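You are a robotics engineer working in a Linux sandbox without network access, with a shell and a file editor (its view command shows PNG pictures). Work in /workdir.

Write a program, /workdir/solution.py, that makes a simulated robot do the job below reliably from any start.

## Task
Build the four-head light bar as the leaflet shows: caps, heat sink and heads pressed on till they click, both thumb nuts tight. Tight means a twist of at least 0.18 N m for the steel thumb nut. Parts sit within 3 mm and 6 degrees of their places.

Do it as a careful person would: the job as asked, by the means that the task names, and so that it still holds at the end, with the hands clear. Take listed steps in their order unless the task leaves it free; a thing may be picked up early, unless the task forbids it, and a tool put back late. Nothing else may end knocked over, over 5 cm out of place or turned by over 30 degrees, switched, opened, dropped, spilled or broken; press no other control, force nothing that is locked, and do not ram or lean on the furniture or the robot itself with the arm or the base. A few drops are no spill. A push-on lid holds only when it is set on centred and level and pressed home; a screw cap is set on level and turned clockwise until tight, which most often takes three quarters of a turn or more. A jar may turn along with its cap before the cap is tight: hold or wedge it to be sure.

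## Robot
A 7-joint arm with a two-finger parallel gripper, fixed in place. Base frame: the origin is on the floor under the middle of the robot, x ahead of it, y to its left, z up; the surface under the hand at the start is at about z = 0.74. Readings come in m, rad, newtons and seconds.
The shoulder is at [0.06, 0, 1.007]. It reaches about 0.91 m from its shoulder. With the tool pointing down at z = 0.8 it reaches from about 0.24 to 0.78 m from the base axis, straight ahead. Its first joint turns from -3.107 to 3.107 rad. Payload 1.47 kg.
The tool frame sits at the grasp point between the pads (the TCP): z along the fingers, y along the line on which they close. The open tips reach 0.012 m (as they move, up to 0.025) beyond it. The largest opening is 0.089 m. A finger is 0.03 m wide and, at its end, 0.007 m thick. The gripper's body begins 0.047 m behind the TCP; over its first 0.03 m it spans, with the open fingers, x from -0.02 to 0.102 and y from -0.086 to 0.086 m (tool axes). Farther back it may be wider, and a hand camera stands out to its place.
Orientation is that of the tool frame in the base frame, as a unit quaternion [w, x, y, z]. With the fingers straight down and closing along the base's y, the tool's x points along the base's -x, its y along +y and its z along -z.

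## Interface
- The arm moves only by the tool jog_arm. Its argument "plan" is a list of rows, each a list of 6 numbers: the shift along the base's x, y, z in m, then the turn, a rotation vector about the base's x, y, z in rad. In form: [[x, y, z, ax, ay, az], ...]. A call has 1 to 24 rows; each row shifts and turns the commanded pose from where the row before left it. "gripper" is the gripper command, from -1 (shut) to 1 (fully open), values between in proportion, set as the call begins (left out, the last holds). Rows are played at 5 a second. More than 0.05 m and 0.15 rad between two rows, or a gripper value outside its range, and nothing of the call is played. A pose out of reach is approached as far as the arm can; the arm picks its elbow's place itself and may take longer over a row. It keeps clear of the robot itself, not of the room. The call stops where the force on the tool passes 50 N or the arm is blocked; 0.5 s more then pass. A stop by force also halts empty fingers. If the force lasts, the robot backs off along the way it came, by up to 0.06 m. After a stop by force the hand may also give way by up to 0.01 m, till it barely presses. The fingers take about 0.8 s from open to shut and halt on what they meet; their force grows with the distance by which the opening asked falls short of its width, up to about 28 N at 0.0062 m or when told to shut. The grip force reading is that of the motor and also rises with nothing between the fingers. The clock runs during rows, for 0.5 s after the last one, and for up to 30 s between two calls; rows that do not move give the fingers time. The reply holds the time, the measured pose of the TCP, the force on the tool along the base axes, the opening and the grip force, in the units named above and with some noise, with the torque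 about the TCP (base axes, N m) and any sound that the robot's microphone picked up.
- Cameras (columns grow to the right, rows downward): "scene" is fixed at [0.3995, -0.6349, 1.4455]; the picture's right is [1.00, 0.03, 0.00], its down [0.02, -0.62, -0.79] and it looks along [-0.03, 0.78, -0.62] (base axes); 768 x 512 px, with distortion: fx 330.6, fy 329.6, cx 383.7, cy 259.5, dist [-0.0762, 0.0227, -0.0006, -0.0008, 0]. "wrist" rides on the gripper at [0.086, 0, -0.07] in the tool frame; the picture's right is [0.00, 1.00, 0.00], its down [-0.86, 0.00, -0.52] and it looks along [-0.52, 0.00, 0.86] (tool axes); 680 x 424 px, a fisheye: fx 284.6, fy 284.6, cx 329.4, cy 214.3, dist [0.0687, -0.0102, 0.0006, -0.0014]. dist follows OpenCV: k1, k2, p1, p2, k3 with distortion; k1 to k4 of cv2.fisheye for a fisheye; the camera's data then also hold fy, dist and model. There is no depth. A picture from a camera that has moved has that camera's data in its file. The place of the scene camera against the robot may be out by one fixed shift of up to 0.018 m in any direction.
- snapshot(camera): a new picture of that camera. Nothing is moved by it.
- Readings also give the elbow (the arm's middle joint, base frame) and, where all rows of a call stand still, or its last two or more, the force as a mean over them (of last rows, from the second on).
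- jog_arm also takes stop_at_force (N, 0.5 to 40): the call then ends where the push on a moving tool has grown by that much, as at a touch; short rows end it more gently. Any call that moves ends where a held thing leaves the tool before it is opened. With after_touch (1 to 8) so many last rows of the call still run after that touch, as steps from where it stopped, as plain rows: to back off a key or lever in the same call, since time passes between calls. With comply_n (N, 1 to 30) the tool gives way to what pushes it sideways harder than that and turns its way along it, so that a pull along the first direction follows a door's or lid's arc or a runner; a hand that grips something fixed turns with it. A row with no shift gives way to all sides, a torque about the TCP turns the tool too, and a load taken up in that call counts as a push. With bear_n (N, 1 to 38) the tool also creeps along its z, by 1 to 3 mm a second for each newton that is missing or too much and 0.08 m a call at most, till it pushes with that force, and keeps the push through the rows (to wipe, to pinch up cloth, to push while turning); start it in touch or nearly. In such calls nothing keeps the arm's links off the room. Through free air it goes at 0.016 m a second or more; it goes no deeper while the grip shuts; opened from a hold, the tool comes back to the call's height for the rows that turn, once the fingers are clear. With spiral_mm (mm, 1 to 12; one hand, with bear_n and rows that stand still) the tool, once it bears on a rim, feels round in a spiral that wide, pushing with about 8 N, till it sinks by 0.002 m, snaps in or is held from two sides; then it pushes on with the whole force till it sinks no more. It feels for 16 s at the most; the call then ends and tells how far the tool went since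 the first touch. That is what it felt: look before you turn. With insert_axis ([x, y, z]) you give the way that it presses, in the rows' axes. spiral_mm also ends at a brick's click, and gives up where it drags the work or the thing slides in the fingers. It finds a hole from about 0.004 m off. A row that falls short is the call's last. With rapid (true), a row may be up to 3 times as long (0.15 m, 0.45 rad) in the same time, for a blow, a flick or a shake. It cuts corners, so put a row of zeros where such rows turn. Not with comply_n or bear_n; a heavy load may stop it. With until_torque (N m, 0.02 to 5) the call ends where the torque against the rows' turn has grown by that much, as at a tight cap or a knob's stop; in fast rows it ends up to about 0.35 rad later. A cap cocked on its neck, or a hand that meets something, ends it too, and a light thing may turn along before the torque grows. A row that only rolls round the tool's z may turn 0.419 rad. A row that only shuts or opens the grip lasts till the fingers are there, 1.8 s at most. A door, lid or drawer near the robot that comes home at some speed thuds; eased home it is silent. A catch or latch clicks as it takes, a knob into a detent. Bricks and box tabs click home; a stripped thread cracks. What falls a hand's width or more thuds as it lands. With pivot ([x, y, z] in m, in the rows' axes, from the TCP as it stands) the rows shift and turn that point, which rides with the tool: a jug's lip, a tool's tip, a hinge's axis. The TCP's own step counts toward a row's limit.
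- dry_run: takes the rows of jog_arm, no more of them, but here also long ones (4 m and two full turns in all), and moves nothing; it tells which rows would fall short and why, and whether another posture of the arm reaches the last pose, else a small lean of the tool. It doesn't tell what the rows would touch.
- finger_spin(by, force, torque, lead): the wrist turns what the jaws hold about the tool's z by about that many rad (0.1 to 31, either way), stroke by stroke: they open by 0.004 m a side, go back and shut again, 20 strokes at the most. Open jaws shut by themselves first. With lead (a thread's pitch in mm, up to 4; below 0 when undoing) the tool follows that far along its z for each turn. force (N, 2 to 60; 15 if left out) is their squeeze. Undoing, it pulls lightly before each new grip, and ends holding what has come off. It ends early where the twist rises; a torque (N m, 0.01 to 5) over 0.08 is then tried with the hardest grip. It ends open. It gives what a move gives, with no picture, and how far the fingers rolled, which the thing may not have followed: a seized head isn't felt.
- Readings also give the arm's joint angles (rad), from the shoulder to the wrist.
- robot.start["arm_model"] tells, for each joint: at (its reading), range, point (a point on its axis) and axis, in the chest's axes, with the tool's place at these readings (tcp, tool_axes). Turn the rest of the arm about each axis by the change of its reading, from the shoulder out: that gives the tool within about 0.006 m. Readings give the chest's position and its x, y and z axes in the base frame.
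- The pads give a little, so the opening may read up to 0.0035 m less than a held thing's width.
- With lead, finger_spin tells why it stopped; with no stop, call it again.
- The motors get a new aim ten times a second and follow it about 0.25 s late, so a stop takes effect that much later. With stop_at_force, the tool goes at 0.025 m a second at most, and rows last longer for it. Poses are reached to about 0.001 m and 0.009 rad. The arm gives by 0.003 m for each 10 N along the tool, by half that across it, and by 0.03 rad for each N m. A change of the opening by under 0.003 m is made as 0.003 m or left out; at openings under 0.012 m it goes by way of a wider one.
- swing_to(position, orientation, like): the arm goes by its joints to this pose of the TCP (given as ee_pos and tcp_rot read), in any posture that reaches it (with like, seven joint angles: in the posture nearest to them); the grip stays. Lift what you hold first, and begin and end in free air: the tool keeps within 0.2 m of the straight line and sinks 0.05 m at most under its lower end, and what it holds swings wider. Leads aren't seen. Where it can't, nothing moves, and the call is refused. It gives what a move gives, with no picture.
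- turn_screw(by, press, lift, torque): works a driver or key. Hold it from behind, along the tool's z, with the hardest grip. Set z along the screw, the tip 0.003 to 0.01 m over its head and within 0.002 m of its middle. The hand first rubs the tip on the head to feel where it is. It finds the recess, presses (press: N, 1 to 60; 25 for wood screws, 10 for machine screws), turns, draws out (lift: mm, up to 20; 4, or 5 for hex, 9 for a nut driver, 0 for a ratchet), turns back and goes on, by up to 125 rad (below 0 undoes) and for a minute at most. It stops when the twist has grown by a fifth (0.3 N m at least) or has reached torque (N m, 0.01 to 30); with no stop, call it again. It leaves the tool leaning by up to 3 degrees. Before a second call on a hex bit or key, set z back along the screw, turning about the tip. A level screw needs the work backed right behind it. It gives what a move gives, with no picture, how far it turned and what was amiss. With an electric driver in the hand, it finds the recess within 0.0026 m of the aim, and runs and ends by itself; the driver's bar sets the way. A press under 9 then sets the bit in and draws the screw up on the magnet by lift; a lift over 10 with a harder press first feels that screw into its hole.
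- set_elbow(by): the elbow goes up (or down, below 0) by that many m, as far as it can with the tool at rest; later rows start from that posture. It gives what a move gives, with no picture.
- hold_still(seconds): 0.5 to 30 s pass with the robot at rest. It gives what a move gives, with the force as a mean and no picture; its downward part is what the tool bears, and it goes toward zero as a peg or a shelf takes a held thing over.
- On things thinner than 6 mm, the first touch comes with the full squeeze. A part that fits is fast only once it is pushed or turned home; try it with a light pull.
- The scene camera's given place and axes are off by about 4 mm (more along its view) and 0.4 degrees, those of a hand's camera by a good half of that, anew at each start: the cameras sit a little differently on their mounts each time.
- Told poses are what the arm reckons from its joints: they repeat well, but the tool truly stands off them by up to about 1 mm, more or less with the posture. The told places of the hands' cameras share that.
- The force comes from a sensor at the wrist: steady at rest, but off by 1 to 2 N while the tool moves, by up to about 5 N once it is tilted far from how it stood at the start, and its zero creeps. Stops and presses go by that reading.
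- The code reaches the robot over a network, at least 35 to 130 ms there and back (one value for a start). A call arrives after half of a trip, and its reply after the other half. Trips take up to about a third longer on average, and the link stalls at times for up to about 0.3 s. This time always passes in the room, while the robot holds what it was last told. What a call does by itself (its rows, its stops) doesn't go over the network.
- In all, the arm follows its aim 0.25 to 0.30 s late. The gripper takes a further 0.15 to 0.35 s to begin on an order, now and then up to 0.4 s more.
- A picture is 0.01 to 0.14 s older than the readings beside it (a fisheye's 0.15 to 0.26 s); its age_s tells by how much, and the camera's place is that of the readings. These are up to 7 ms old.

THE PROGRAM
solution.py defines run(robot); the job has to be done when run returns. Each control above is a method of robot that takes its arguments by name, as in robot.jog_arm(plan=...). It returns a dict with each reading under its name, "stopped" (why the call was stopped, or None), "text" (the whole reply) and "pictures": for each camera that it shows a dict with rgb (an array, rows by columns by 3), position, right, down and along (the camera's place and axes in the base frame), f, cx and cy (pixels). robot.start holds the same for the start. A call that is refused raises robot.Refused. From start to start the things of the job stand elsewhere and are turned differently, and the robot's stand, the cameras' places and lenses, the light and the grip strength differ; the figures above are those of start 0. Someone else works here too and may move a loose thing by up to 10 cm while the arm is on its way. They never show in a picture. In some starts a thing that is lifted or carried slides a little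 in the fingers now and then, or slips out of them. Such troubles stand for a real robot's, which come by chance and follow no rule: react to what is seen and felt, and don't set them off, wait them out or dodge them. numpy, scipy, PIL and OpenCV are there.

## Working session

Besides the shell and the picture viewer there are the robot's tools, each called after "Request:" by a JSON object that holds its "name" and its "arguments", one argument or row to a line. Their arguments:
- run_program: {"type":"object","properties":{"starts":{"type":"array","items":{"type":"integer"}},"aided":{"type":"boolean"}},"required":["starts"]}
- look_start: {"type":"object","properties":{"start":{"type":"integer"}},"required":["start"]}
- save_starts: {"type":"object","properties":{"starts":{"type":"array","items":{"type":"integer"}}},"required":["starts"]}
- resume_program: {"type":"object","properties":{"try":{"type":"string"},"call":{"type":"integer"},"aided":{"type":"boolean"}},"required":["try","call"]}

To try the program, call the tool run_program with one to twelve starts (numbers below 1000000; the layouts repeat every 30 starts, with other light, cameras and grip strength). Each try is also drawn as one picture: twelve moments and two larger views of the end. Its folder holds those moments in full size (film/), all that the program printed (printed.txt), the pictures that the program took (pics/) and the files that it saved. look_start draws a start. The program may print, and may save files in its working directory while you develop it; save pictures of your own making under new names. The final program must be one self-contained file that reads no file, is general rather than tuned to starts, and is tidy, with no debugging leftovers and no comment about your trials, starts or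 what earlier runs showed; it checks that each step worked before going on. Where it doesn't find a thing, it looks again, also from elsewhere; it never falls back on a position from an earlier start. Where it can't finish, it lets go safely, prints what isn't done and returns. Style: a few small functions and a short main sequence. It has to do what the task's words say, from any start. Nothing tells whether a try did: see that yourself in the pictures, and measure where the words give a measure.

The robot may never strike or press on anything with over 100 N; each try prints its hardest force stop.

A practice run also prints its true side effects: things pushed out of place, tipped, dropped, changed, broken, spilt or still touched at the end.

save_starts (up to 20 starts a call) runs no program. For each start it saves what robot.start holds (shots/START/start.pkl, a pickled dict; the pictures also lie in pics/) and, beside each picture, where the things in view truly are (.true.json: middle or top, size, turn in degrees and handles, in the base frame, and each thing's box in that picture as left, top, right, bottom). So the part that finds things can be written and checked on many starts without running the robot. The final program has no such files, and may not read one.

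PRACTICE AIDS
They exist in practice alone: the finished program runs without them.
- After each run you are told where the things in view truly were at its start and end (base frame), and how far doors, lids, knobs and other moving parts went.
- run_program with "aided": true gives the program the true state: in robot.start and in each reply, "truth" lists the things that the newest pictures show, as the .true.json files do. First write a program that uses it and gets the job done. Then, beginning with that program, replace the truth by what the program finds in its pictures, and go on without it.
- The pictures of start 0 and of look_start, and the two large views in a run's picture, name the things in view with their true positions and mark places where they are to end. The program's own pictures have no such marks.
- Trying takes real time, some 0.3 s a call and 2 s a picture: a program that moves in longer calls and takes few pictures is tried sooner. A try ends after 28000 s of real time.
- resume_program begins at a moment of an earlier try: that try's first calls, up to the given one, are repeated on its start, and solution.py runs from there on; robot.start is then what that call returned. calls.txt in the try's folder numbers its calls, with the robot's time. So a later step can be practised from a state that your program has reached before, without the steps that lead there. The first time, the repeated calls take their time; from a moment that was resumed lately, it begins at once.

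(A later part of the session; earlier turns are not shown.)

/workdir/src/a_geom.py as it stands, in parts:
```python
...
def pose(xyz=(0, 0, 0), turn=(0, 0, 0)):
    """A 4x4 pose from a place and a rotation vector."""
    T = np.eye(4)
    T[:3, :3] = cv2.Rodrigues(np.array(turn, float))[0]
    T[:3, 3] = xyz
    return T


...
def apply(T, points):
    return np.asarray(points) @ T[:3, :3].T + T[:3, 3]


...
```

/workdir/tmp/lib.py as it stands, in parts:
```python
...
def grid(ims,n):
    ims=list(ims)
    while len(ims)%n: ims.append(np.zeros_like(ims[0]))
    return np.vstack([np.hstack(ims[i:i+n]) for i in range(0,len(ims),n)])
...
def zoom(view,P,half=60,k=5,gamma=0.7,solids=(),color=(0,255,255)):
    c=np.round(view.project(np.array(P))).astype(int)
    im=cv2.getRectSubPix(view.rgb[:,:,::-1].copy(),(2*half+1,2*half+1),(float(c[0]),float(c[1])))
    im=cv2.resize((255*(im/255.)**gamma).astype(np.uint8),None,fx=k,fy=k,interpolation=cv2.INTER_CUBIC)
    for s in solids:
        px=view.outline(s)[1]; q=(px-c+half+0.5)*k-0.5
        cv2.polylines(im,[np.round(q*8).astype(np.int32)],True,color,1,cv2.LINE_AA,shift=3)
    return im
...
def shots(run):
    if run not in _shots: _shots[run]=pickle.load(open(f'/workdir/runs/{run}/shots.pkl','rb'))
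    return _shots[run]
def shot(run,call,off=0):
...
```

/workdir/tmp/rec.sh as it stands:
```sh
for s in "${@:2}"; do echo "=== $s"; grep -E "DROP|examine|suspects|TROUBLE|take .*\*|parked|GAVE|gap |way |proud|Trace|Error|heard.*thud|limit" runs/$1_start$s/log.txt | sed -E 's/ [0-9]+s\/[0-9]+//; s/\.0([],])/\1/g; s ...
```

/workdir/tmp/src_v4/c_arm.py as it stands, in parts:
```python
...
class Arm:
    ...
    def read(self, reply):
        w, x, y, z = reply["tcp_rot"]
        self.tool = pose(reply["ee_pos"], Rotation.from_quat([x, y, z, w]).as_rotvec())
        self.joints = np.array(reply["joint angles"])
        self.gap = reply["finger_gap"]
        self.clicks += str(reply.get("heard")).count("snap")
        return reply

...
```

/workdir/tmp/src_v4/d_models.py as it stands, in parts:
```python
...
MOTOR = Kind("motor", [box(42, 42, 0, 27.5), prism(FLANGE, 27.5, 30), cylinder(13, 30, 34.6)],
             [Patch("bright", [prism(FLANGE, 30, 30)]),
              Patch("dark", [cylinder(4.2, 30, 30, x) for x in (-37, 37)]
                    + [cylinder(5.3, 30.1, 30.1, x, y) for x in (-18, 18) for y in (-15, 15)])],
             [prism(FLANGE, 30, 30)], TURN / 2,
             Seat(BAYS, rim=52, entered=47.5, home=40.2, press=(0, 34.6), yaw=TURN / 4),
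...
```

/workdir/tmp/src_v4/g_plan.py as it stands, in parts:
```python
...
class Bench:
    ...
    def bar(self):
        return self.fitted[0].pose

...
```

Request:
{"name": "run_program", "arguments": {
  "starts": [147,150,153,156,159,162,149,152,155,158,161,165],
  "aided": true
}}

```text
start 147: the program ran to its end; ended at 1134 s after 595 calls; force stops 0; side effects: none; picture: runs/020_start147/film.png
truly, at the start (base frame, m): white spacer sleeve middle [0.58, 0.5, 0.754], turned -167.0 degrees; white spacer sleeve middle [0.451, -0.082, 0.754], turned 50.0 degrees; white spacer sleeve middle [0.394, 0.292, 0.754], turned -51.0 degrees; tilt motor middle [0.389, 0.378, 0.757], turned -80.0 degrees; tilt motor middle [0.428, 0.497, 0.757], turned 139.0 degrees; small control board middle [0.619, 0.409, 0.746], turned -129.0 degrees; long bar cover middle [0.696, 0.064, 0.776], turned -88.0 degrees; blue stud cap middle [0.563, -0.173, 0.747], turned 160.0 degrees; blue stud cap middle [0.383, -0.004, 0.747], turned -64.0 degrees; blue stud cap middle [0.353, 0.184, 0.747], turned -123.0 degrees; blue stud cap middle [0.418, 0.028, 0.747], turned 138.0 degrees; heat sink middle [0.418, 0.09, 0.749], turned 122.0 degrees; steel thumb nut middle [0.466, 0.406, 0.747], turned -32.0 degrees; steel thumb nut middle [0.387, -0.102, 0.747], turned -22.0 degrees; pixel head middle [0.404, -0.189, 0.765], turned -180.0 degrees; pixel head middle [0.656, -0.372, 0.765], turned -173.0 degrees
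truly, at the end (base frame, m): white spacer sleeve middle [0.58, 0.5, 0.754], turned -167.0 degrees; white spacer sleeve middle [0.498, -0.004, 0.794], turned -66.0 degrees; white spacer sleeve middle [0.498, 0.204, 0.794], turned 151.0 degrees; white spacer sleeve middle [0.572, 0.204, 0.794], turned 123.0 degrees; tilt motor middle [0.642, -0.32, 0.757], turned 149.0 degrees; tilt motor middle [0.535, 0.204, 0.798], turned 0.0 degrees; small control board middle [0.619, 0.409, 0.746], turned -129.0 degrees; long bar cover middle [0.696, 0.064, 0.776], turned -88.0 degrees; blue stud cap middle [0.563, -0.173, 0.747], turned 160.0 degrees; blue stud cap middle [0.383, -0.004, 0.747], turned -64.0 degrees; blue stud cap middle [0.353, 0.184, 0.747], turned -123.0 degrees; blue stud cap middle [0.418, 0.028, 0.747], turned 138.0 degrees; heat sink middle [0.418, 0.09, 0.749], turned 122.0 degrees; steel thumb nut middle [0.466, 0.406, 0.747], turned -32.0 degrees; steel thumb nut middle [0.387, -0.102, 0.747], turned -22.0 degrees; pixel head middle [0.404, -0.189, 0.765], turned -180.0 degrees
A setback: the sleeve slipped out.
A setback: the sleeve slipped out.
A setback: the sleeve slipped out.
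A setback: the motor slipped out.

start 150: the program ran to its end; ended at 2485 s after 1261 calls; force stops 0; side effects: none; picture: runs/020_start150/film.png
truly, at the start (base frame, m): white spacer sleeve middle [0.453, 0.365, 0.754], turned -22.0 degrees; white spacer sleeve middle [0.469, 0.145, 0.754], turned -35.0 degrees; white spacer sleeve middle [0.422, 0.47, 0.754], turned 117.0 degrees; white spacer sleeve middle [0.814, 0.14, 0.754], turned -67.0 degrees; tilt motor middle [0.576, 0.446, 0.757], turned 176.0 degrees; tilt motor middle [0.64, 0.555, 0.757], turned 179.0 degrees; small control board middle [0.761, 0.474, 0.746], turned 61.0 degrees; long bar cover middle [0.717, 0.099, 0.776], turned 92.0 degrees; blue stud cap middle [0.436, 0.238, 0.747], turned 74.0 degrees; blue stud cap middle [0.811, 0.098, 0.747], turned -97.0 degrees; blue stud cap middle [0.675, -0.259, 0.747], turned -125.0 degrees; blue stud cap middle [0.71, -0.292, 0.747], turned 16.0 degrees; heat sink middle [0.459, 0.037, 0.749], turned -69.0 degrees; steel thumb nut middle [0.406, 0.334, 0.747], turned 26.0 degrees; steel thumb nut middle [0.444, 0.098, 0.747], turned 61.0 degrees; pixel head middle [0.779, -0.194, 0.765], turned 143.0 degrees
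truly, at the end (base frame, m): white spacer sleeve middle [0.548, 0.254, 0.794], turned 68.0 degrees; white spacer sleeve middle [0.548, 0.047, 0.794], turned -51.0 degrees; white spacer sleeve middle [0.622, 0.047, 0.794], turned -155.0 degrees; white spacer sleeve middle [0.814, 0.14, 0.754], turned -67.0 degrees; tilt motor middle [0.576, 0.446, 0.757], turned 176.0 degrees; tilt motor middle [0.608, 0.235, 0.802], turned 136.0 degrees; small control board middle [0.761, 0.474, 0.746], turned 61.0 degrees; long bar cover middle [0.717, 0.099, 0.776], turned 92.0 degrees; blue stud cap middle [0.436, 0.238, 0.747], turned 74.0 degrees; blue stud cap middle [0.811, 0.098, 0.747], turned -97.0 degrees; blue stud cap middle [0.675, -0.259, 0.747], turned -125.0 degrees; blue stud cap middle [0.71, -0.292, 0.747], turned 16.0 degrees; heat sink middle [0.459, 0.037, 0.749], turned -69.0 degrees; steel thumb nut middle [0.406, 0.334, 0.747], turned 26.0 degrees; steel thumb nut middle [0.444, 0.098, 0.747], turned 61.0 degrees; pixel head middle [0.779, -0.194, 0.765], turned 143.0 degrees
A setback: the sleeve slipped out.
A setback: the sleeve is no longer where it was.
A setback: the sleeve slipped out.
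A setback: the sleeve slipped out.
A setback: the motor slipped out.
A setback: something is in the hand's way.
A setback: the fingers didn't get hold of the motor.
A setback: the fingers didn't get hold of the motor.
A setback: the fingers didn't get hold of the motor.

start 153: the program ran to its end; ended at 1846 s after 940 calls; force stops 0; side effects: none; picture: runs/020_start153/film.png
truly, at the start (base frame, m): white spacer sleeve middle [0.494, 0.566, 0.754], turned 124.0 degrees; white spacer sleeve middle [0.421, 0.533, 0.754], turned 141.0 degrees; white spacer sleeve middle [0.414, 0.2, 0.754], turned -58.0 degrees; white spacer sleeve middle [0.433, -0.041, 0.754], turned 110.0 degrees; tilt motor middle [0.578, 0.537, 0.757], turned 0.0 degrees; tilt motor middle [0.442, 0.441, 0.757], turned -158.0 degrees; small control board middle [0.716, 0.502, 0.746], turned 159.0 degrees; long bar cover middle [0.747, 0.177, 0.776], turned -89.0 degrees; blue stud cap middle [0.434, 0.314, 0.747], turned 27.0 degrees; blue stud cap middle [0.506, -0.105, 0.747], turned -24.0 degrees; blue stud cap middle [0.489, 0.145, 0.747], turned 3.0 degrees; blue stud cap middle [0.794, -0.104, 0.747], turned -158.0 degrees; heat sink middle [0.438, 0.116, 0.749], turned 1.0 degrees; steel thumb nut middle [0.392, 0.361, 0.747], turned 124.0 degrees; steel thumb nut middle [0.487, 0.025, 0.747], turned 42.0 degrees; pixel head middle [0.582, -0.134, 0.765], turned -42.0 degrees
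truly, at the end (base frame, m): white spacer sleeve middle [0.494, 0.566, 0.754], turned 124.0 degrees; white spacer sleeve middle [0.622, 0.097, 0.794], turned -108.0 degrees; white spacer sleeve middle [0.548, 0.097, 0.794], turned 126.0 degrees; white spacer sleeve middle [0.548, 0.304, 0.794], turned -51.0 degrees; tilt motor middle [0.578, 0.537, 0.757], turned 0.0 degrees; tilt motor middle [0.585, 0.097, 0.798], turned 180.0 degrees; small control board middle [0.716, 0.502, 0.746], turned 159.0 degrees; long bar cover middle [0.747, 0.177, 0.776], turned -89.0 degrees; blue stud cap middle [0.434, 0.314, 0.747], turned 27.0 degrees; blue stud cap middle [0.506, -0.105, 0.747], turned -24.0 degrees; blue stud cap middle [0.489, 0.145, 0.747], turned 3.0 degrees; blue stud cap middle [0.794, -0.104, 0.747], turned -158.0 degrees; heat sink middle [0.438, 0.116, 0.749], turned 1.0 degrees; steel thumb nut middle [0.392, 0.361, 0.747], turned 124.0 degrees; steel thumb nut middle [0.487, 0.025, 0.747], turned 42.0 degrees; pixel head middle [0.582, -0.134, 0.765], turned -42.0 degrees
A setback: the sleeve is no longer where it was.
A setback: the sleeve slipped out.
A setback: the sleeve slipped out.
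A setback: the sleeve slipped out.
A setback: the motor slipped out.

start 156: the program ran to its end; ended at 2296 s after 1206 calls; force stops 0; side effects: none; picture: runs/020_start156/film.png
truly, at the start (base frame, m): white spacer sleeve middle [0.467, 0.405, 0.754], turned -5.0 degrees; white spacer sleeve middle [0.467, -0.193, 0.754], turned 100.0 degrees; white spacer sleeve middle [0.473, -0.107, 0.754], turned -2.0 degrees; white spacer sleeve middle [0.428, 0.098, 0.754], turned 13.0 degrees; tilt motor middle [0.579, 0.352, 0.757], turned 3.0 degrees; tilt motor middle [0.798, 0.263, 0.757], turned 174.0 degrees; small control board middle [0.542, 0.437, 0.746], turned 116.0 degrees; long bar cover middle [0.744, -0.044, 0.776], turned -89.0 degrees; blue stud cap middle [0.487, 0.006, 0.747], turned -9.0 degrees; blue stud cap middle [0.421, 0.024, 0.747], turned -91.0 degrees; blue stud cap middle [0.438, -0.257, 0.747], turned -139.0 degrees; heat sink middle [0.405, -0.042, 0.749], turned -114.0 degrees; steel thumb nut middle [0.467, 0.297, 0.747], turned -85.0 degrees; steel thumb nut middle [0.458, -0.041, 0.747], turned 91.0 degrees; pixel head middle [0.76, -0.438, 0.765], turned 116.0 degrees; pixel head middle [0.563, -0.256, 0.765], turned 3.0 degrees
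truly, at the end (base frame, m): white spacer sleeve middle [0.546, 0.155, 0.794], turned -53.0 degrees; white spacer sleeve middle [0.476, -0.194, 0.754], turned 73.0 degrees; white spacer sleeve middle [0.544, -0.053, 0.794], turned -49.0 degrees; white spacer sleeve middle [0.62, 0.154, 0.794], turned -37.0 degrees; tilt motor middle [0.579, 0.352, 0.757], turned 3.0 degrees; tilt motor middle [0.572, 0.133, 0.802], turned -160.0 degrees; small control board middle [0.542, 0.437, 0.746], turned 116.0 degrees; long bar cover middle [0.744, -0.044, 0.776], turned -89.0 degrees; blue stud cap middle [0.487, 0.006, 0.747], turned -9.0 degrees; blue stud cap middle [0.421, 0.024, 0.747], turned -91.0 degrees; blue stud cap middle [0.438, -0.257, 0.747], turned -139.0 degrees; blue stud cap middle [0.845, -0.218, 0.747], turned -24.0 degrees; heat sink middle [0.405, -0.042, 0.749], turned -114.0 degrees; steel thumb nut middle [0.467, 0.297, 0.747], turned -85.0 degrees; steel thumb nut middle [0.458, -0.041, 0.747], turned 91.0 degrees; pixel head middle [0.76, -0.438, 0.765], turned 116.0 degrees
A setback: the sleeve slipped out.
A setback: the sleeve slipped out.
A setback: the sleeve is no longer where it was.
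A setback: the sleeve slipped out.
A setback: the motor slipped out.
A setback: the fingers didn't get hold of the motor.
A setback: the fingers didn't get hold of the motor.
A setback: the fingers didn't get hold of the motor.
A setback: the fingers didn't get hold of the motor.

start 159: the program ran to its end; ended at 1698 s after 887 calls; force stops 0; side effects: none; picture: runs/020_start159/film.png
truly, at the start (base frame, m): white spacer sleeve middle [0.478, 0.467, 0.754], turned 36.0 degrees; white spacer sleeve middle [0.48, 0.538, 0.754], turned -88.0 degrees; white spacer sleeve middle [0.371, 0.104, 0.754], turned -46.0 degrees; white spacer sleeve middle [0.767, 0.318, 0.754], turned 106.0 degrees; tilt motor middle [0.396, 0.456, 0.757], turned 0.0 degrees; tilt motor middle [0.581, 0.639, 0.757], turned -27.0 degrees; long bar cover middle [0.671, 0.194, 0.776], turned -91.0 degrees; blue stud cap middle [0.421, 0.098, 0.747], turned 110.0 degrees; blue stud cap middle [0.347, -0.05, 0.747], turned -75.0 degrees; blue stud cap middle [0.694, -0.067, 0.747], turned 18.0 degrees; blue stud cap middle [0.361, -0.212, 0.747], turned 178.0 degrees; heat sink middle [0.375, 0.003, 0.749], turned -170.0 degrees; steel thumb nut middle [0.361, 0.188, 0.747], turned -125.0 degrees; steel thumb nut middle [0.37, 0.321, 0.747], turned 84.0 degrees; pixel head middle [0.648, -0.326, 0.765], turned -147.0 degrees; pixel head middle [0.597, -0.093, 0.765], turned 6.0 degrees
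truly, at the end (base frame, m): white spacer sleeve middle [0.498, 0.304, 0.794], turned -143.0 degrees; white spacer sleeve middle [0.498, 0.096, 0.794], turned -154.0 degrees; white spacer sleeve middle [0.572, 0.097, 0.794], turned 54.0 degrees; white spacer sleeve middle [0.767, 0.318, 0.754], turned 106.0 degrees; tilt motor middle [0.535, 0.097, 0.798], turned 0.0 degrees; tilt motor middle [0.581, 0.639, 0.757], turned -27.0 degrees; small control board middle [0.57, 0.515, 0.746], turned -21.0 degrees; long bar cover middle [0.671, 0.194, 0.776], turned -91.0 degrees; blue stud cap middle [0.421, 0.098, 0.747], turned 110.0 degrees; blue stud cap middle [0.347, -0.05, 0.747], turned -75.0 degrees; blue stud cap middle [0.694, -0.067, 0.747], turned 18.0 degrees; blue stud cap middle [0.361, -0.212, 0.747], turned 178.0 degrees; heat sink middle [0.375, 0.003, 0.749], turned -170.0 degrees; steel thumb nut middle [0.361, 0.188, 0.747], turned -125.0 degrees; steel thumb nut middle [0.37, 0.321, 0.747], turned 84.0 degrees; pixel head middle [0.648, -0.326, 0.765], turned -147.0 degrees
A setback: the sleeve is no longer where it was.
A setback: the sleeve slipped out.
A setback: the sleeve slipped out.
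A setback: the sleeve slipped out.
A setback: the sleeve slipped out.
A setback: the motor slipped out.

start 162: the program ran to its end; ended at 1227 s after 680 calls; force stops 0; side effects: none; picture: runs/020_start162/film.png
truly, at the start (base frame, m): white spacer sleeve middle [0.276, 0.225, 0.754], turned -161.0 degrees; white spacer sleeve middle [0.44, 0.279, 0.754], turned 101.0 degrees; white spacer sleeve middle [0.281, -0.041, 0.754], turned -174.0 degrees; white spacer sleeve middle [0.68, 0.047, 0.754], turned 51.0 degrees; tilt motor middle [0.649, 0.413, 0.757], turned -1.0 degrees; tilt motor middle [0.397, 0.408, 0.757], turned -157.0 degrees; small control board middle [0.539, 0.322, 0.746], turned -4.0 degrees; long bar cover middle [0.571, 0.005, 0.776], turned -91.0 degrees; blue stud cap middle [0.268, -0.303, 0.747], turned -25.0 degrees; blue stud cap middle [0.337, -0.017, 0.747], turned -37.0 degrees; blue stud cap middle [0.263, 0.079, 0.747], turned -100.0 degrees; blue stud cap middle [0.418, -0.368, 0.747], turned -55.0 degrees; heat sink middle [0.346, -0.131, 0.749], turned -49.0 degrees; steel thumb nut middle [0.248, -0.206, 0.747], turned -52.0 degrees; steel thumb nut middle [0.335, 0.26, 0.747], turned 40.0 degrees; pixel head middle [0.322, -0.223, 0.765], turned 90.0 degrees
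truly, at the end (base frame, m): white spacer sleeve middle [0.398, 0.104, 0.794], turned 138.0 degrees; white spacer sleeve middle [0.472, 0.104, 0.794], turned 59.0 degrees; white spacer sleeve middle [0.281, -0.041, 0.754], turned -174.0 degrees; white spacer sleeve middle [0.398, -0.104, 0.794], turned 103.0 degrees; tilt motor middle [0.649, 0.413, 0.757], turned -1.0 degrees; tilt motor middle [0.435, 0.104, 0.798], turned 180.0 degrees; small control board middle [0.539, 0.322, 0.746], turned -4.0 degrees; long bar cover middle [0.571, 0.005, 0.776], turned -91.0 degrees; blue stud cap middle [0.268, -0.303, 0.747], turned -25.0 degrees; blue stud cap middle [0.337, -0.017, 0.747], turned -37.0 degrees; blue stud cap middle [0.263, 0.079, 0.747], turned -100.0 degrees; blue stud cap middle [0.418, -0.368, 0.747], turned -55.0 degrees; heat sink middle [0.346, -0.131, 0.749], turned -49.0 degrees; steel thumb nut middle [0.248, -0.206, 0.747], turned -52.0 degrees; steel thumb nut middle [0.335, 0.26, 0.747], turned 40.0 degrees; pixel head middle [0.322, -0.223, 0.765], turned 90.0 degrees
A setback: the sleeve slipped out.
A setback: the sleeve slipped out.
A setback: the sleeve slipped out.
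A setback: the motor slipped out.

start 149: the program ran to its end; ended at 2816 s after 1419 calls; force stops 0; side effects: none; picture: runs/020_start149/film.png
truly, at the start (base frame, m): white spacer sleeve middle [0.418, 0.422, 0.754], turned 96.0 degrees; white spacer sleeve middle [0.503, 0.264, 0.754], turned 126.0 degrees; white spacer sleeve middle [0.48, 0.339, 0.754], turned 99.0 degrees; white spacer sleeve middle [0.467, 0.276, 0.754], turned -34.0 degrees; tilt motor middle [0.536, 0.367, 0.757], turned 81.0 degrees; tilt motor middle [0.477, 0.493, 0.757], turned -71.0 degrees; small control board middle [0.763, 0.334, 0.746], turned 152.0 degrees; long bar cover middle [0.742, 0.022, 0.776], turned -91.0 degrees; blue stud cap middle [0.491, -0.126, 0.747], turned 79.0 degrees; blue stud cap middle [0.425, 0.013, 0.747], turned 169.0 degrees; blue stud cap middle [0.402, -0.09, 0.747], turned -165.0 degrees; blue stud cap middle [0.751, -0.316, 0.747], turned -88.0 degrees; heat sink middle [0.416, 0.269, 0.749], turned 132.0 degrees; steel thumb nut middle [0.455, -0.064, 0.747], turned -132.0 degrees; steel thumb nut middle [0.432, 0.321, 0.747], turned -122.0 degrees; pixel head middle [0.866, -0.309, 0.765], turned -155.0 degrees
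truly, at the end (base frame, m): white spacer sleeve middle [0.418, 0.422, 0.754], turned 96.0 degrees; white spacer sleeve middle [0.503, 0.264, 0.754], turned 126.0 degrees; white spacer sleeve middle [0.48, 0.339, 0.754], turned 99.0 degrees; white spacer sleeve middle [0.467, 0.276, 0.754], turned -34.0 degrees; tilt motor middle [0.536, 0.367, 0.757], turned 81.0 degrees; tilt motor middle [0.477, 0.493, 0.757], turned -71.0 degrees; small control board middle [0.763, 0.334, 0.746], turned 152.0 degrees; long bar cover middle [0.546, 0.055, 0.816], turned -90.0 degrees; blue stud cap middle [0.491, -0.126, 0.747], turned 79.0 degrees; blue stud cap middle [0.425, 0.013, 0.747], turned 169.0 degrees; blue stud cap middle [0.402, -0.09, 0.747], turned -165.0 degrees; blue stud cap middle [0.751, -0.316, 0.747], turned -88.0 degrees; heat sink middle [0.416, 0.269, 0.749], turned 132.0 degrees; steel thumb nut middle [0.455, -0.064, 0.747], turned -132.0 degrees; steel thumb nut middle [0.432, 0.321, 0.747], turned -122.0 degrees; pixel head middle [0.866, -0.309, 0.765], turned -155.0 degrees
A setback: the cover slipped out.
A setback: the fingers didn't get hold of the sleeve.
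A setback: something is in the hand's way.
A setback: no cover is to be seen.
A setback: no cover is to be seen.

start 152: the program ran to its end; ended at 1676 s after 907 calls; force stops 0; side effects: none; picture: runs/020_start152/film.png
truly, at the start (base frame, m): white spacer sleeve middle [0.449, 0.103, 0.754], turned 58.0 degrees; white spacer sleeve middle [0.426, 0.151, 0.747], turned -175.0 degrees; white spacer sleeve middle [0.401, 0.083, 0.754], turned -100.0 degrees; white spacer sleeve middle [0.405, 0.401, 0.754], turned 64.0 degrees; tilt motor middle [0.415, 0.491, 0.757], turned -137.0 degrees; tilt motor middle [0.492, 0.608, 0.757], turned -123.0 degrees; small control board middle [0.646, 0.635, 0.746], turned 147.0 degrees; long bar cover middle [0.68, 0.253, 0.776], turned -95.0 degrees; blue stud cap middle [0.439, -0.047, 0.747], turned 96.0 degrees; blue stud cap middle [0.527, -0.208, 0.747], turned 115.0 degrees; blue stud cap middle [0.634, -0.129, 0.747], turned 77.0 degrees; blue stud cap middle [0.412, 0.119, 0.747], turned 139.0 degrees; heat sink middle [0.349, 0.377, 0.749], turned -49.0 degrees; steel thumb nut middle [0.38, 0.012, 0.747], turned 46.0 degrees; steel thumb nut middle [0.43, -0.187, 0.747], turned -58.0 degrees; pixel head middle [0.419, -0.111, 0.765], turned 119.0 degrees
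truly, at the end (base frame, m): white spacer sleeve middle [0.449, 0.103, 0.754], turned 58.0 degrees; white spacer sleeve middle [0.65, -0.294, 0.754], turned 7.0 degrees; white spacer sleeve middle [0.401, 0.083, 0.754], turned -100.0 degrees; white spacer sleeve middle [0.405, 0.401, 0.754], turned 64.0 degrees; tilt motor middle [0.415, 0.491, 0.757], turned -137.0 degrees; tilt motor middle [0.492, 0.608, 0.757], turned -123.0 degrees; small control board middle [0.646, 0.635, 0.746], turned 147.0 degrees; long bar cover middle [0.574, 0.147, 0.816], turned -90.0 degrees; blue stud cap middle [0.439, -0.047, 0.747], turned 96.0 degrees; blue stud cap middle [0.527, -0.208, 0.747], turned 115.0 degrees; blue stud cap middle [0.634, -0.129, 0.747], turned 77.0 degrees; blue stud cap middle [0.412, 0.119, 0.747], turned 139.0 degrees; heat sink middle [0.349, 0.377, 0.749], turned -49.0 degrees; steel thumb nut middle [0.38, 0.012, 0.747], turned 46.0 degrees; steel thumb nut middle [0.43, -0.187, 0.747], turned -58.0 degrees; pixel head middle [0.419, -0.111, 0.765], turned 119.0 degrees
A setback: the cover slipped out.
A setback: something is in the hand's way.
A setback: no cover is to be seen.
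A setback: no cover is to be seen.
A setback: no cover is to be seen.

start 155: the program ran to its end; ended at 999 s after 600 calls; force stops 0; side effects: none; picture: runs/020_start155/film.png
truly, at the start (base frame, m): white spacer sleeve middle [0.481, 0.308, 0.754], turned 120.0 degrees; white spacer sleeve middle [0.48, 0.03, 0.754], turned 159.0 degrees; white spacer sleeve middle [0.446, -0.019, 0.754], turned 62.0 degrees; white spacer sleeve middle [0.555, -0.059, 0.754], turned -90.0 degrees; tilt motor middle [0.492, 0.428, 0.757], turned 40.0 degrees; tilt motor middle [0.74, 0.502, 0.757], turned -66.0 degrees; small control board middle [0.64, 0.45, 0.746], turned -152.0 degrees; long bar cover middle [0.806, 0.084, 0.776], turned -93.0 degrees; blue stud cap middle [0.61, 0.369, 0.747], turned 175.0 degrees; blue stud cap middle [0.507, -0.036, 0.747], turned 159.0 degrees; blue stud cap middle [0.592, -0.177, 0.747], turned -111.0 degrees; blue stud cap middle [0.552, -0.121, 0.747], turned -147.0 degrees; heat sink middle [0.467, 0.132, 0.749], turned 0.0 degrees; steel thumb nut middle [0.533, 0.039, 0.747], turned -118.0 degrees; steel thumb nut middle [0.509, -0.088, 0.747], turned -173.0 degrees; pixel head middle [0.649, -0.224, 0.765], turned -11.0 degrees
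truly, at the end (base frame, m): white spacer sleeve middle [0.481, 0.308, 0.754], turned 120.0 degrees; white spacer sleeve middle [0.48, 0.03, 0.754], turned 159.0 degrees; white spacer sleeve middle [0.446, -0.019, 0.754], turned 62.0 degrees; white spacer sleeve middle [0.555, -0.059, 0.754], turned -90.0 degrees; tilt motor middle [0.492, 0.428, 0.757], turned 40.0 degrees; tilt motor middle [0.74, 0.502, 0.757], turned -66.0 degrees; small control board middle [0.64, 0.45, 0.746], turned -152.0 degrees; long bar cover middle [0.674, 0.128, 0.816], turned -90.0 degrees; blue stud cap middle [0.61, 0.369, 0.747], turned 175.0 degrees; blue stud cap middle [0.507, -0.036, 0.747], turned 159.0 degrees; blue stud cap middle [0.592, -0.177, 0.747], turned -111.0 degrees; blue stud cap middle [0.552, -0.121, 0.747], turned -147.0 degrees; heat sink middle [0.467, 0.132, 0.749], turned 0.0 degrees; steel thumb nut middle [0.533, 0.039, 0.747], turned -118.0 degrees; steel thumb nut middle [0.509, -0.088, 0.747], turned -173.0 degrees; pixel head middle [0.649, -0.224, 0.765], turned -11.0 degrees
A setback: the cover slipped out.
A setback: something is in the hand's way.
A setback: no cover is to be seen.
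A setback: no cover is to be seen.
A setback: no cover is to be seen.

start 158: the program ran to its end; ended at 2123 s after 1029 calls; force stops 0; side effects: none; picture: runs/020_start158/film.png
truly, at the start (base frame, m): white spacer sleeve middle [0.4, 0.164, 0.754], turned 36.0 degrees; white spacer sleeve middle [0.121, 0.464, 0.754], turned 86.0 degrees; white spacer sleeve middle [0.136, 0.368, 0.754], turned 46.0 degrees; white spacer sleeve middle [0.272, 0.273, 0.754], turned 43.0 degrees; tilt motor middle [0.23, 0.778, 0.757], turned -56.0 degrees; tilt motor middle [0.09, 0.766, 0.757], turned -176.0 degrees; small control board middle [0.136, 0.599, 0.746], turned 120.0 degrees; long bar cover middle [0.47, 0.483, 0.776], turned -41.0 degrees; blue stud cap middle [0.155, 0.341, 0.747], turned -72.0 degrees; blue stud cap middle [0.651, 0.129, 0.747], turned 2.0 degrees; blue stud cap middle [0.396, 0.209, 0.747], turned 98.0 degrees; blue stud cap middle [0.638, 0.455, 0.747], turned 64.0 degrees; heat sink middle [0.493, 0.144, 0.749], turned -131.0 degrees; steel thumb nut middle [0.083, 0.429, 0.747], turned 73.0 degrees; steel thumb nut middle [0.331, 0.29, 0.747], turned -19.0 degrees; pixel head middle [0.317, 0.203, 0.765], turned -159.0 degrees
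truly, at the end (base frame, m): white spacer sleeve middle [0.4, 0.164, 0.754], turned 36.0 degrees; white spacer sleeve middle [0.121, 0.464, 0.754], turned 86.0 degrees; white spacer sleeve middle [0.136, 0.368, 0.754], turned 46.0 degrees; white spacer sleeve middle [0.272, 0.273, 0.754], turned 43.0 degrees; tilt motor middle [0.23, 0.778, 0.757], turned -56.0 degrees; tilt motor middle [0.09, 0.766, 0.757], turned -176.0 degrees; small control board middle [0.136, 0.599, 0.746], turned 120.0 degrees; long bar cover middle [0.378, 0.379, 0.812], turned -45.0 degrees; blue stud cap middle [0.155, 0.341, 0.747], turned -72.0 degrees; blue stud cap middle [0.651, 0.129, 0.747], turned 2.0 degrees; blue stud cap middle [0.396, 0.209, 0.747], turned 98.0 degrees; blue stud cap middle [0.638, 0.455, 0.747], turned 64.0 degrees; heat sink middle [0.493, 0.144, 0.749], turned -131.0 degrees; steel thumb nut middle [0.231, 0.525, 0.837], turned -44.0 degrees; steel thumb nut middle [0.331, 0.29, 0.747], turned -19.0 degrees; pixel head middle [0.488, 0.269, 0.857], turned 135.0 degrees
A setback: the cover slipped out.
A setback: the thumb nut is no longer where it was.
A setback: the thumb nut slipped out.
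A setback: the head slipped out.
A setback: the head slipped out.
A setback: the head slipped out.

start 161: the program ran to its end; ended at 2987 s after 1459 calls; force stops 0; side effects: none; picture: runs/020_start161/film.png
truly, at the start (base frame, m): white spacer sleeve middle [0.428, 0.121, 0.754], turned -115.0 degrees; white spacer sleeve middle [0.467, 0.178, 0.754], turned -134.0 degrees; white spacer sleeve middle [0.822, 0.375, 0.754], turned 176.0 degrees; white spacer sleeve middle [0.41, 0.36, 0.754], turned 35.0 degrees; tilt motor middle [0.456, 0.564, 0.757], turned 36.0 degrees; tilt motor middle [0.548, 0.602, 0.757], turned -90.0 degrees; small control board middle [0.635, 0.544, 0.746], turned -160.0 degrees; long bar cover middle [0.717, 0.234, 0.776], turned -89.0 degrees; blue stud cap middle [0.471, 0.081, 0.747], turned -136.0 degrees; blue stud cap middle [0.473, 0.129, 0.747], turned -42.0 degrees; blue stud cap middle [0.51, 0.202, 0.747], turned -110.0 degrees; blue stud cap middle [0.529, -0.064, 0.747], turned 129.0 degrees; heat sink middle [0.406, 0.43, 0.749], turned -176.0 degrees; steel thumb nut middle [0.473, 0.021, 0.747], turned 98.0 degrees; steel thumb nut middle [0.431, 0.225, 0.747], turned 5.0 degrees; pixel head middle [0.647, -0.216, 0.765], turned 147.0 degrees
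truly, at the end (base frame, m): white spacer sleeve middle [0.428, 0.121, 0.754], turned -115.0 degrees; white spacer sleeve middle [0.467, 0.178, 0.754], turned -134.0 degrees; white spacer sleeve middle [0.822, 0.375, 0.754], turned 176.0 degrees; white spacer sleeve middle [0.41, 0.36, 0.754], turned 35.0 degrees; tilt motor middle [0.456, 0.564, 0.757], turned 36.0 degrees; tilt motor middle [0.548, 0.602, 0.757], turned -90.0 degrees; small control board middle [0.635, 0.544, 0.746], turned -160.0 degrees; long bar cover middle [0.546, 0.182, 0.816], turned -90.0 degrees; blue stud cap middle [0.471, 0.081, 0.747], turned -136.0 degrees; blue stud cap middle [0.473, 0.129, 0.747], turned -42.0 degrees; blue stud cap middle [0.51, 0.202, 0.747], turned -110.0 degrees; heat sink middle [0.406, 0.43, 0.749], turned -176.0 degrees; steel thumb nut middle [0.473, 0.021, 0.747], turned 98.0 degrees; steel thumb nut middle [0.431, 0.225, 0.747], turned 5.0 degrees; pixel head middle [0.647, -0.216, 0.765], turned 147.0 degrees; pixel head middle [0.783, -0.215, 0.765], turned 169.0 degrees
A setback: the cover slipped out.
A setback: something is in the hand's way.
A setback: no cover is to be seen.
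A setback: no cover is to be seen.
A setback: no cover is to be seen.

start 165: the program ran to its end; ended at 2373 s after 1232 calls; force stops 0; side effects: none; picture: runs/020_start165/film.png
truly, at the start (base frame, m): white spacer sleeve middle [0.418, 0.177, 0.754], turned 137.0 degrees; white spacer sleeve middle [0.497, 0.188, 0.754], turned 146.0 degrees; white spacer sleeve middle [0.402, 0.467, 0.754], turned -48.0 degrees; white spacer sleeve middle [0.405, 0.242, 0.754], turned -128.0 degrees; tilt motor middle [0.521, 0.504, 0.757], turned -174.0 degrees; small control board middle [0.638, 0.542, 0.746], turned -6.0 degrees; long bar cover middle [0.719, 0.193, 0.776], turned -91.0 degrees; blue stud cap middle [0.465, 0.121, 0.747], turned -111.0 degrees; blue stud cap middle [0.505, 0.149, 0.747], turned 60.0 degrees; blue stud cap middle [0.495, -0.106, 0.747], turned -31.0 degrees; blue stud cap middle [0.446, 0.042, 0.747], turned -77.0 degrees; heat sink middle [0.426, 0.122, 0.749], turned 98.0 degrees; steel thumb nut middle [0.4, -0.049, 0.747], turned -13.0 degrees; steel thumb nut middle [0.467, 0.432, 0.747], turned -49.0 degrees; pixel head middle [0.788, -0.18, 0.765], turned -43.0 degrees; pixel head middle [0.478, -0.037, 0.765], turned 50.0 degrees
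truly, at the end (base frame, m): white spacer sleeve middle [0.472, -0.372, 0.754], turned -13.0 degrees; white spacer sleeve middle [0.548, 0.097, 0.794], turned 180.0 degrees; white spacer sleeve middle [0.622, 0.097, 0.794], turned -128.0 degrees; white spacer sleeve middle [0.548, 0.303, 0.794], turned -159.0 degrees; tilt motor middle [0.521, 0.504, 0.757], turned -174.0 degrees; tilt motor middle [0.576, -0.099, 0.762], turned -13.0 degrees; small control board middle [0.638, 0.542, 0.746], turned -6.0 degrees; long bar cover middle [0.719, 0.193, 0.776], turned -91.0 degrees; blue stud cap middle [0.465, 0.121, 0.747], turned -111.0 degrees; blue stud cap middle [0.505, 0.149, 0.747], turned 60.0 degrees; blue stud cap middle [0.495, -0.106, 0.747], turned -31.0 degrees; blue stud cap middle [0.446, 0.042, 0.747], turned -77.0 degrees; heat sink middle [0.426, 0.122, 0.749], turned 98.0 degrees; steel thumb nut middle [0.4, -0.049, 0.747], turned -13.0 degrees; steel thumb nut middle [0.467, 0.432, 0.747], turned -49.0 degrees; pixel head middle [0.788, -0.18, 0.765], turned -43.0 degrees
A setback: the sleeve slipped out.
A setback: the sleeve slipped out.
A setback: the sleeve slipped out.
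A setback: the sleeve slipped out.
A setback: the motor is no longer where it was.
A setback: the motor slipped out.
A setback: the fingers didn't get hold of the motor.
A setback: the fingers didn't get hold of the motor.
A setback: the fingers didn't get hold of the motor.
```

```bash
cd /workdir && bash tmp/rec.sh 020 152 155 | cut -c1-200 | head -50;  bash tmp/rec.sh 020 158 | cut -c1-170; python - <<'EOF'
exec(open('/workdir/tmp/lib.py').read())
s=shots('020_start165')[-20]
for t in s['truth']:
    if 'motor' in t['name']: print(t)
print([x['call'] for x in shots('020_start165') if 750<x['call']<850])
EOF
```

```text
=== 152
#93 suspects sleeve [(0.86,[-1,-109,8]),(0.48,[-492,114,8]),(0.39,[186,35,96]),(0.37,[-180,11,93])]
#102 examine sleeve [-1,-109,10] [(0.88,[-1,-108,8],90,*)] TRUE [-0,-109,7] 90
#126 suspects board [(0.63,[-485,110,8]),(0.55,[-183,6,62]),(0.32,[102,44,64]),(0.32,[77,45,69])]
#135 examine board [-485,110,10] [(0.74,[-485,111,8],2,*),(0.79,[-486,111,6],0,-)] TRUE [-484,111,6] 0
#135 take sleeve* [12.25,-107.14,8.09,-1.5,1.57] w 15 play 8 lean -0.15 skew 0 cost 4.73 rest [1.87,1.3,0.02]
#148 parked at [446.74,-61.45,14.27,2.55,0.12]
#161 examine sleeve [445,-61,10] [(0.84,[465,-73,8],87,*)] TRUE [465,-75,7] 90
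#161 take sleeve* [453.26,-65.99,7.27,0.99,1.51] w 15 play 8 lean -0.15 skew 0 cost 2.75 rest [1.25,1.3,0.02]
#174 parked at [445.55,114.58,10.76,-2.6,0.07]
#189 examine sleeve [445,115,10] [(0.9,[445,115,15],2,*),(0.95,[445,115,14],0,-)] TRUE [445,114,14] 180
#200 DROP cover bar
#204 TROUBLE the cover slipped out
#289 suspects board [(0.62,[-24,-21,68]),(0.61,[-485,111,8]),(0.59,[-45,-26,66]),(0.58,[-127,-21,64])]
#298 examine board [-24,-21,50] [(0.49,[-32,-21,66],108,*),(0.3,[-0,0,55],0,*)] TRUE [-484,111,6] 0
#307 examine board [-485,111,10] [(0.75,[-485,110,8],4,*),(0.8,[-486,111,6],0,-)] TRUE [-484,111,6] 0
#316 examine cover [15,37,50] [(-0.1,[27,35,67],34,*)] TRUE [4,39,76] 45
#340 suspects cover [(-0.08,[37,32,76]),(-0.11,[33,3,100]),(-0.15,[139,39,76]),(-0.17,[-50,-1,98])]
#349 examine cover [37,32,50] [(-0.14,[48,35,69],35,*)] TRUE [4,39,76] 45
#358 examine cover [33,3,50] [(-0.1,[42,-6,91],90,*),(0.3,[0,0,74],0,*)] TRUE [4,39,76] 45
#367 examine cover [139,39,50] [(-0.3,[190,48,223],45,*)] TRUE [4,39,76] 45
#376 examine cover [-50,-1,115] [(-0.17,[-50,-1,93],90,*)] TRUE [4,39,76] 45
#385 examine cover [0,-0,50] [(-0.3,[4,-5,263],91,*),(0.3,[-0,0,76],0,*)] TRUE [4,39,76] 45
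#385 take cover* [-0,0,38.65,-0,0] w 38 play 7 lean 0 skew 0 cost 1.23 rest [0,0,0.08]
#390 way [0.04,1.07,32.36]
#392 TROUBLE something is in the hand's way
#477 suspects board [(0.64,[-37,-22,65]),(0.59,[-485,110,6]),(0.59,[51,-24,64]),(0.58,[-146,-28,66])]
#486 examine board [-37,-22,50] [(0.51,[-44,-23,66],105,*)] TRUE [-484,111,6] 0
#495 examine board [-485,110,10] [(0.67,[-486,111,8],2,*),(0.75,[-486,111,6],0,-)] TRUE [-484,111,6] 0
#504 examine cover [0,-0,50] [(-0.3,[2,-32,128],2,*),(0.3,[-0,0,76],0,*)] TRUE [4,39,76] 45
#528 suspects cover [(-0.06,[-30,39,72]),(-0.11,[36,43,77]),(-0.12,[58,37,70]),(-0.18,[59,-21,100])]
#537 examine cover [-30,39,50] [(-0.13,[-34,40,73],45,*)] TRUE [4,39,76] 45
#546 examine cover [36,43,50] [(-0.05,[35,37,70],38,*)] TRUE [4,39,76] 45
#555 examine cover [58,37,50] [(-0.12,[60,36,67],35,*)] TRUE [4,39,76] 45
#564 examine cover [59,-21,50] [(-0.3,[91,-49,232],48,*)] TRUE [4,39,76] 45
#573 examine cover [0,-0,50] [(-0.3,[15,-31,126],1,*),(0.3,[0,0,73],0,*)] TRUE [4,39,76] 45
#573 TROUBLE no cover is to be seen
#657 suspects board [(0.65,[-40,-22,67]),(0.62,[-485,111,8]),(0.61,[-103,-22,64]),(0.57,[-60,-27,66])]
#666 examine board [-40,-22,50] [(0.49,[-46,-22,66],106,*)] TRUE [-484,111,6] 0
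#675 examine board [-485,111,10] [(0.7,[-485,110,8],3,*),(0.75,[-485,111,6],0,-)] TRUE [-484,111,6] 0
#699 suspects cover [(-0.07,[52,31,74]),(-0.12,[35,-4,104]),(-0.19,[116,29,77]),(-0.2,[51,-24,99])]
#708 examine cover [52,31,50] [(-0.18,[40,43,74],36,*)] TRUE [4,39,76] 45
#717 examine cover [35,-4,50] [(-0.14,[55,-7,92],89,*),(0.3,[0,0,73],0,*)] TRUE [4,39,76] 45
#726 examine cover [116,29,50] [(-0.3,[114,17,266],91,*)] TRUE [4,39,76] 45
#735 examine cover [51,-24,50] [(-0.24,[51,-27,97],92,*)] TRUE [4,39,76] 45
#744 examine cover [0,-0,50] [(-0.3,[-10,-8,265],90,*),(0.3,[-0,0,76],0,*)] TRUE [4,39,76] 45
#744 TROUBLE no cover is to be seen
#828 suspects board [(0.62,[-485,111,7]),(0.59,[47,-22,67]),(0.57,[-54,-25,69]),(0.55,[130,-26,63])]
#837 examine board [-485,111,10] [(0.74,[-485,111,8],2,*),(0.79,[-485,111,6],0,-)] TRUE [-484,111,6] 0
#861 suspects cover [(0.05,[42,39,73]),(-0.13,[48,13,108]),(-0.16,[33,-7,102]),(-0.18,[-59,23,89])]
=== 158
#93 suspects head [(0.83,[81,-168,22]),(0.29,[70,-194,30]),(0.16,[-196,20,113]),(0.16,[107,17,72])]
#102 examine head [81,-168,10] [(0.87,[82,-167,23],1,*),(0.92,[81,-167,25],0,-)] TRUE [80,-168,24] 0
#111 DROP cover seat
#118 TROUBLE the cover slipped out
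#188 examine cover [-1,-0,50] [(-0.3,[17,-4,222],147,*),(0.59,[-0,0,72],0,*)] TRUE [1,0,71] 0
#188 take cover* [-0,0,36.3,0,0] w 38 play 7 lean 0 skew 0 cost 1.21 rest [0,0,0.08]
#211 proud cover -1.22 clicks 0
#221 TROUBLE the thumb nut is no longer where it was
#291 examine thumb nut [-306,-118,10] [(0.92,[-305,-119,7],6,*),(0.97,[-305,-119,7],0,-)] TRUE [-306,-119,6] 0
#315 suspects head [(0.83,[80,-168,23]),(0.31,[64,-190,29]),(0.14,[209,17,114])]
#324 examine head [80,-168,10] [(0.88,[81,-167,24],1,*),(0.93,[81,-167,25],0,-)] TRUE [80,-168,24] 0
#333 DROP thumb nut bar
#337 TROUBLE the thumb nut slipped out
#407 examine thumb nut [-161,7,115] [(0.66,[-173,-9,102],42,*)] TRUE [-173,-11,99] 39
#431 suspects head [(0.83,[81,-167,22]),(0.33,[74,-187,31])]
#440 examine head [81,-167,10] [(0.87,[81,-167,24],1,*),(0.92,[81,-167,25],0,-)] TRUE [80,-168,24] 0
#440 take thumb nut* [-168.82,-6.14,96.37,2.2,0.73] w 26.5 play 8 lean 0.45 skew 0 cost 2.64 rest [0.34,1.1,0.03]
#450 parked at [-29.49,140.11,0.71,1.71,0.07]
#463 examine thumb nut [-30,140,10] [(0.89,[-32,139,7],5,*),(0.94,[-32,140,7],0,-)] TRUE [-33,139,6] 0
#487 proud thumb nut -0.623 clicks 0
#499 DROP head bar
#503 TROUBLE the head slipped out
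#573 examine head [119,1,99] [(0.28,[87,5,117],83,*),(0.3,[155,0,126],0,*)] 
#597 suspects head [(0.58,[91,9,114]),(0.12,[207,18,116]),(0.1,[-190,14,129]),(0.1,[37,19,130])]
#606 examine head [91,9,99] [(0.45,[87,10,114],179,*)] 
#615 examine head [207,18,99] [(0.02,[180,18,129],89,*)] 
#624 examine head [-190,14,99] [(0.11,[-195,10,130],63,*),(0.3,[-155,0,124],0,*)] 
#633 examine head [37,19,99] [(0.08,[37,17,128],111,*),(0.3,[52,0,117],0,*)] 
#642 examine head [-155,-0,115] [(0.12,[-178,4,129],84,*),(0.3,[-155,0,117],0,*)] 
#651 examine head [-52,-0,115] [(0.1,[-65,13,121],150,*),(0.3,[-52,0,124],0,*)] 
#660 examine head [52,-0,115] [(0.18,[39,8,129],109,*),(0.3,[52,0,119],0,*)] 
#669 examine head [155,-0,115] [(0.09,[135,7,127],83,*),(0.3,[155,0,117],0,*)] 
#669 take head* [86.21,9.48,138.98,-1.49,0.02] w 50 play 8 lean -0.15 skew 0 cost 5 rest [3.8,1.3,0.03]
#684 parked at [34.92,149.72,30.95,1.66,1.45]
#697 examine head [10,148,10] [(0.76,[14,149,25],179,*)] 
#697 take head* [13.94,148.25,49.8,-3.05,0.02] w 50 play 8 lean -0.15 skew 0 cost 4.87 rest [3.8,1.3,0.03]
#707 TROUBLE the head slipped out
#777 examine head [60,153,10] [(0.44,[90,132,23],176,*)] TRUE [80,-168,24] 0
#801 suspects head [(0.87,[81,-166,23]),(0.82,[90,134,24]),(0.32,[71,-190,27])]
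#810 examine head [81,-166,10] [(0.88,[81,-168,23],1,*),(0.93,[81,-167,25],0,-)] TRUE [80,-168,24] 0
#819 examine head [60,153,10] [(0.41,[91,133,25],177,*)] 
#843 suspects head [(0.83,[90,133,24]),(0.2,[209,17,114]),(0.17,[-89,19,115]),(0.1,[-181,8,121])]
#852 examine head [90,133,10] [(0.71,[90,133,24],179,*)] 
#852 take head* [90.03,133.15,49.05,2.96,0.01] w 50 play 8 lean -0.15 skew 0 cost 4.89 rest [3.81,1.3,0.03]
#864 parked at [33.4,149.21,30.21,-1.49,1.44]
#877 examine head [9,147,10] [(0.65,[11,147,26],90,*)] 
#877 take head* [35.74,149.37,26.19,2.17,1.57] w 50 play 8 lean -0.15 skew 0 cost 2.03 rest [0.81,1.3,0.03]
#888 parked at [92.52,140.18,2.52,-0.12,0.12]
#903 examine head [96,140,10] [(0.8,[95,140,23],1,*),(0.85,[95,140,25],0,-)] 
#922 proud head 0 clicks 1
#932 DROP head tip
#936   > jog_arm stopped in row 4: the held thing left the tool {'heard': 'thud','hardest press of base,trunk or arm so far': '59 N','stops so far': 2}
#943 TROUBLE the head slipped out
#983 examine head [552,-20,10] [(0.65,[548,-20,25],90,*)] TRUE [549,-21,24] 90
#983 take head* [572.83,-15.28,25.14,1.2,1.56] w 50 play 8 lean -0.15 skew 0 cost 2.15 rest [0.83,1.3,0.03]
#994 parked at [370.62,-113.1,2.82,1.86,0.13]
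#1007 examine head [370,-110,10] [(0.85,[370,-111,23],3,*),(0.9,[370,-111,25],0,-)] TRUE [370,-111,24] 0
#1027 proud head 0 clicks 1
{'name': 'tilt motor', 'centre': [0.521, 0.504, 0.757], 'size': [0.092, 0.044, 0.034], 'yaw': -174.0, 'tilt': 0, 'foot_top_z': [0.74, 0.774]}
{'name': 'tilt motor', 'centre': [0.576, -0.099, 0.762], 'size': [0.092, 0.044, 0.034], 'yaw': -13.0, 'tilt': 90, 'foot_top_z': [0.74, 0.784]}
[753, 756, 759, 762, 765, 768, 771, 774, 777, 780, 783, 786, 789, 792, 795, 798, 801, 804, 807, 810, 816, 825, 830, 833, 836, 842, 848]
```

```bash
cd /workdir && for r in runs/01[3-7]_*; do grep -hE "slip |slipped" $r/log.txt 2>/dev/null | sed -E 's/ [0-9]+s\/[0-9]+//' | tr '\n' ' ' | sed "s|^|$(basename $r) |; s/$/\n/" ; done | cut -c1-260; python - <<'EOF'
exec(open('/workdir/tmp/lib.py').read())
run='020_start165'
ims=[]
for c in (759,762,765,842):
    v=shot(run,c)
    T=v.bar@pose((0.28199,-0.0072,0.02136))
    P=apply(v.bar,(0.299,-0.011,0.022))
    s=shot(run,842); m=[t for t in s.loose if t.kind is MOTOR and t.astray][0]
    ims.append(zoom(v,P,half=90 if c!=842 else 180,k=2.7 if c!=842 else 1.35,solids=[apply(m.pose,x) for x,_ in MOTOR.shape[:3]])[:486,:486])
cv2.imwrite('tmp/l.png',grid(ims,2))
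EOF
```

```text
016_start60 #509 TROUBLE the cover slipped out 
016_start67 #429 TROUBLE the cover slipped out 
016_start74 #679 TROUBLE the head slipped out 
016_start81 #344 TROUBLE the heat sink slipped out 
017_start100 #270 slip [91.46, -114.23, 39.0, -0.62, 0.0] #270 TROUBLE the cap slipped out #531 slip [66.87, -56.55, 128.1, 0.07, 0.0] #531 TROUBLE the head slipped out #586 slip [52.55, 85.42, 114.71, 1.44, 0.01] #586 TROUBLE the head slipped out #664 slip [2
017_start103 #238 slip [404.23, -40.56, 22.1, -0.44, 0.0] #238 TROUBLE the motor slipped out #592 slip [63.53, 138.6, 84.7, 0.19, 0.01] #592 TROUBLE the head slipped out 
017_start96 #140 slip [-260.84, 56.83, 109.2, 1.79, 0.0] #140 TROUBLE the motor slipped out 
```

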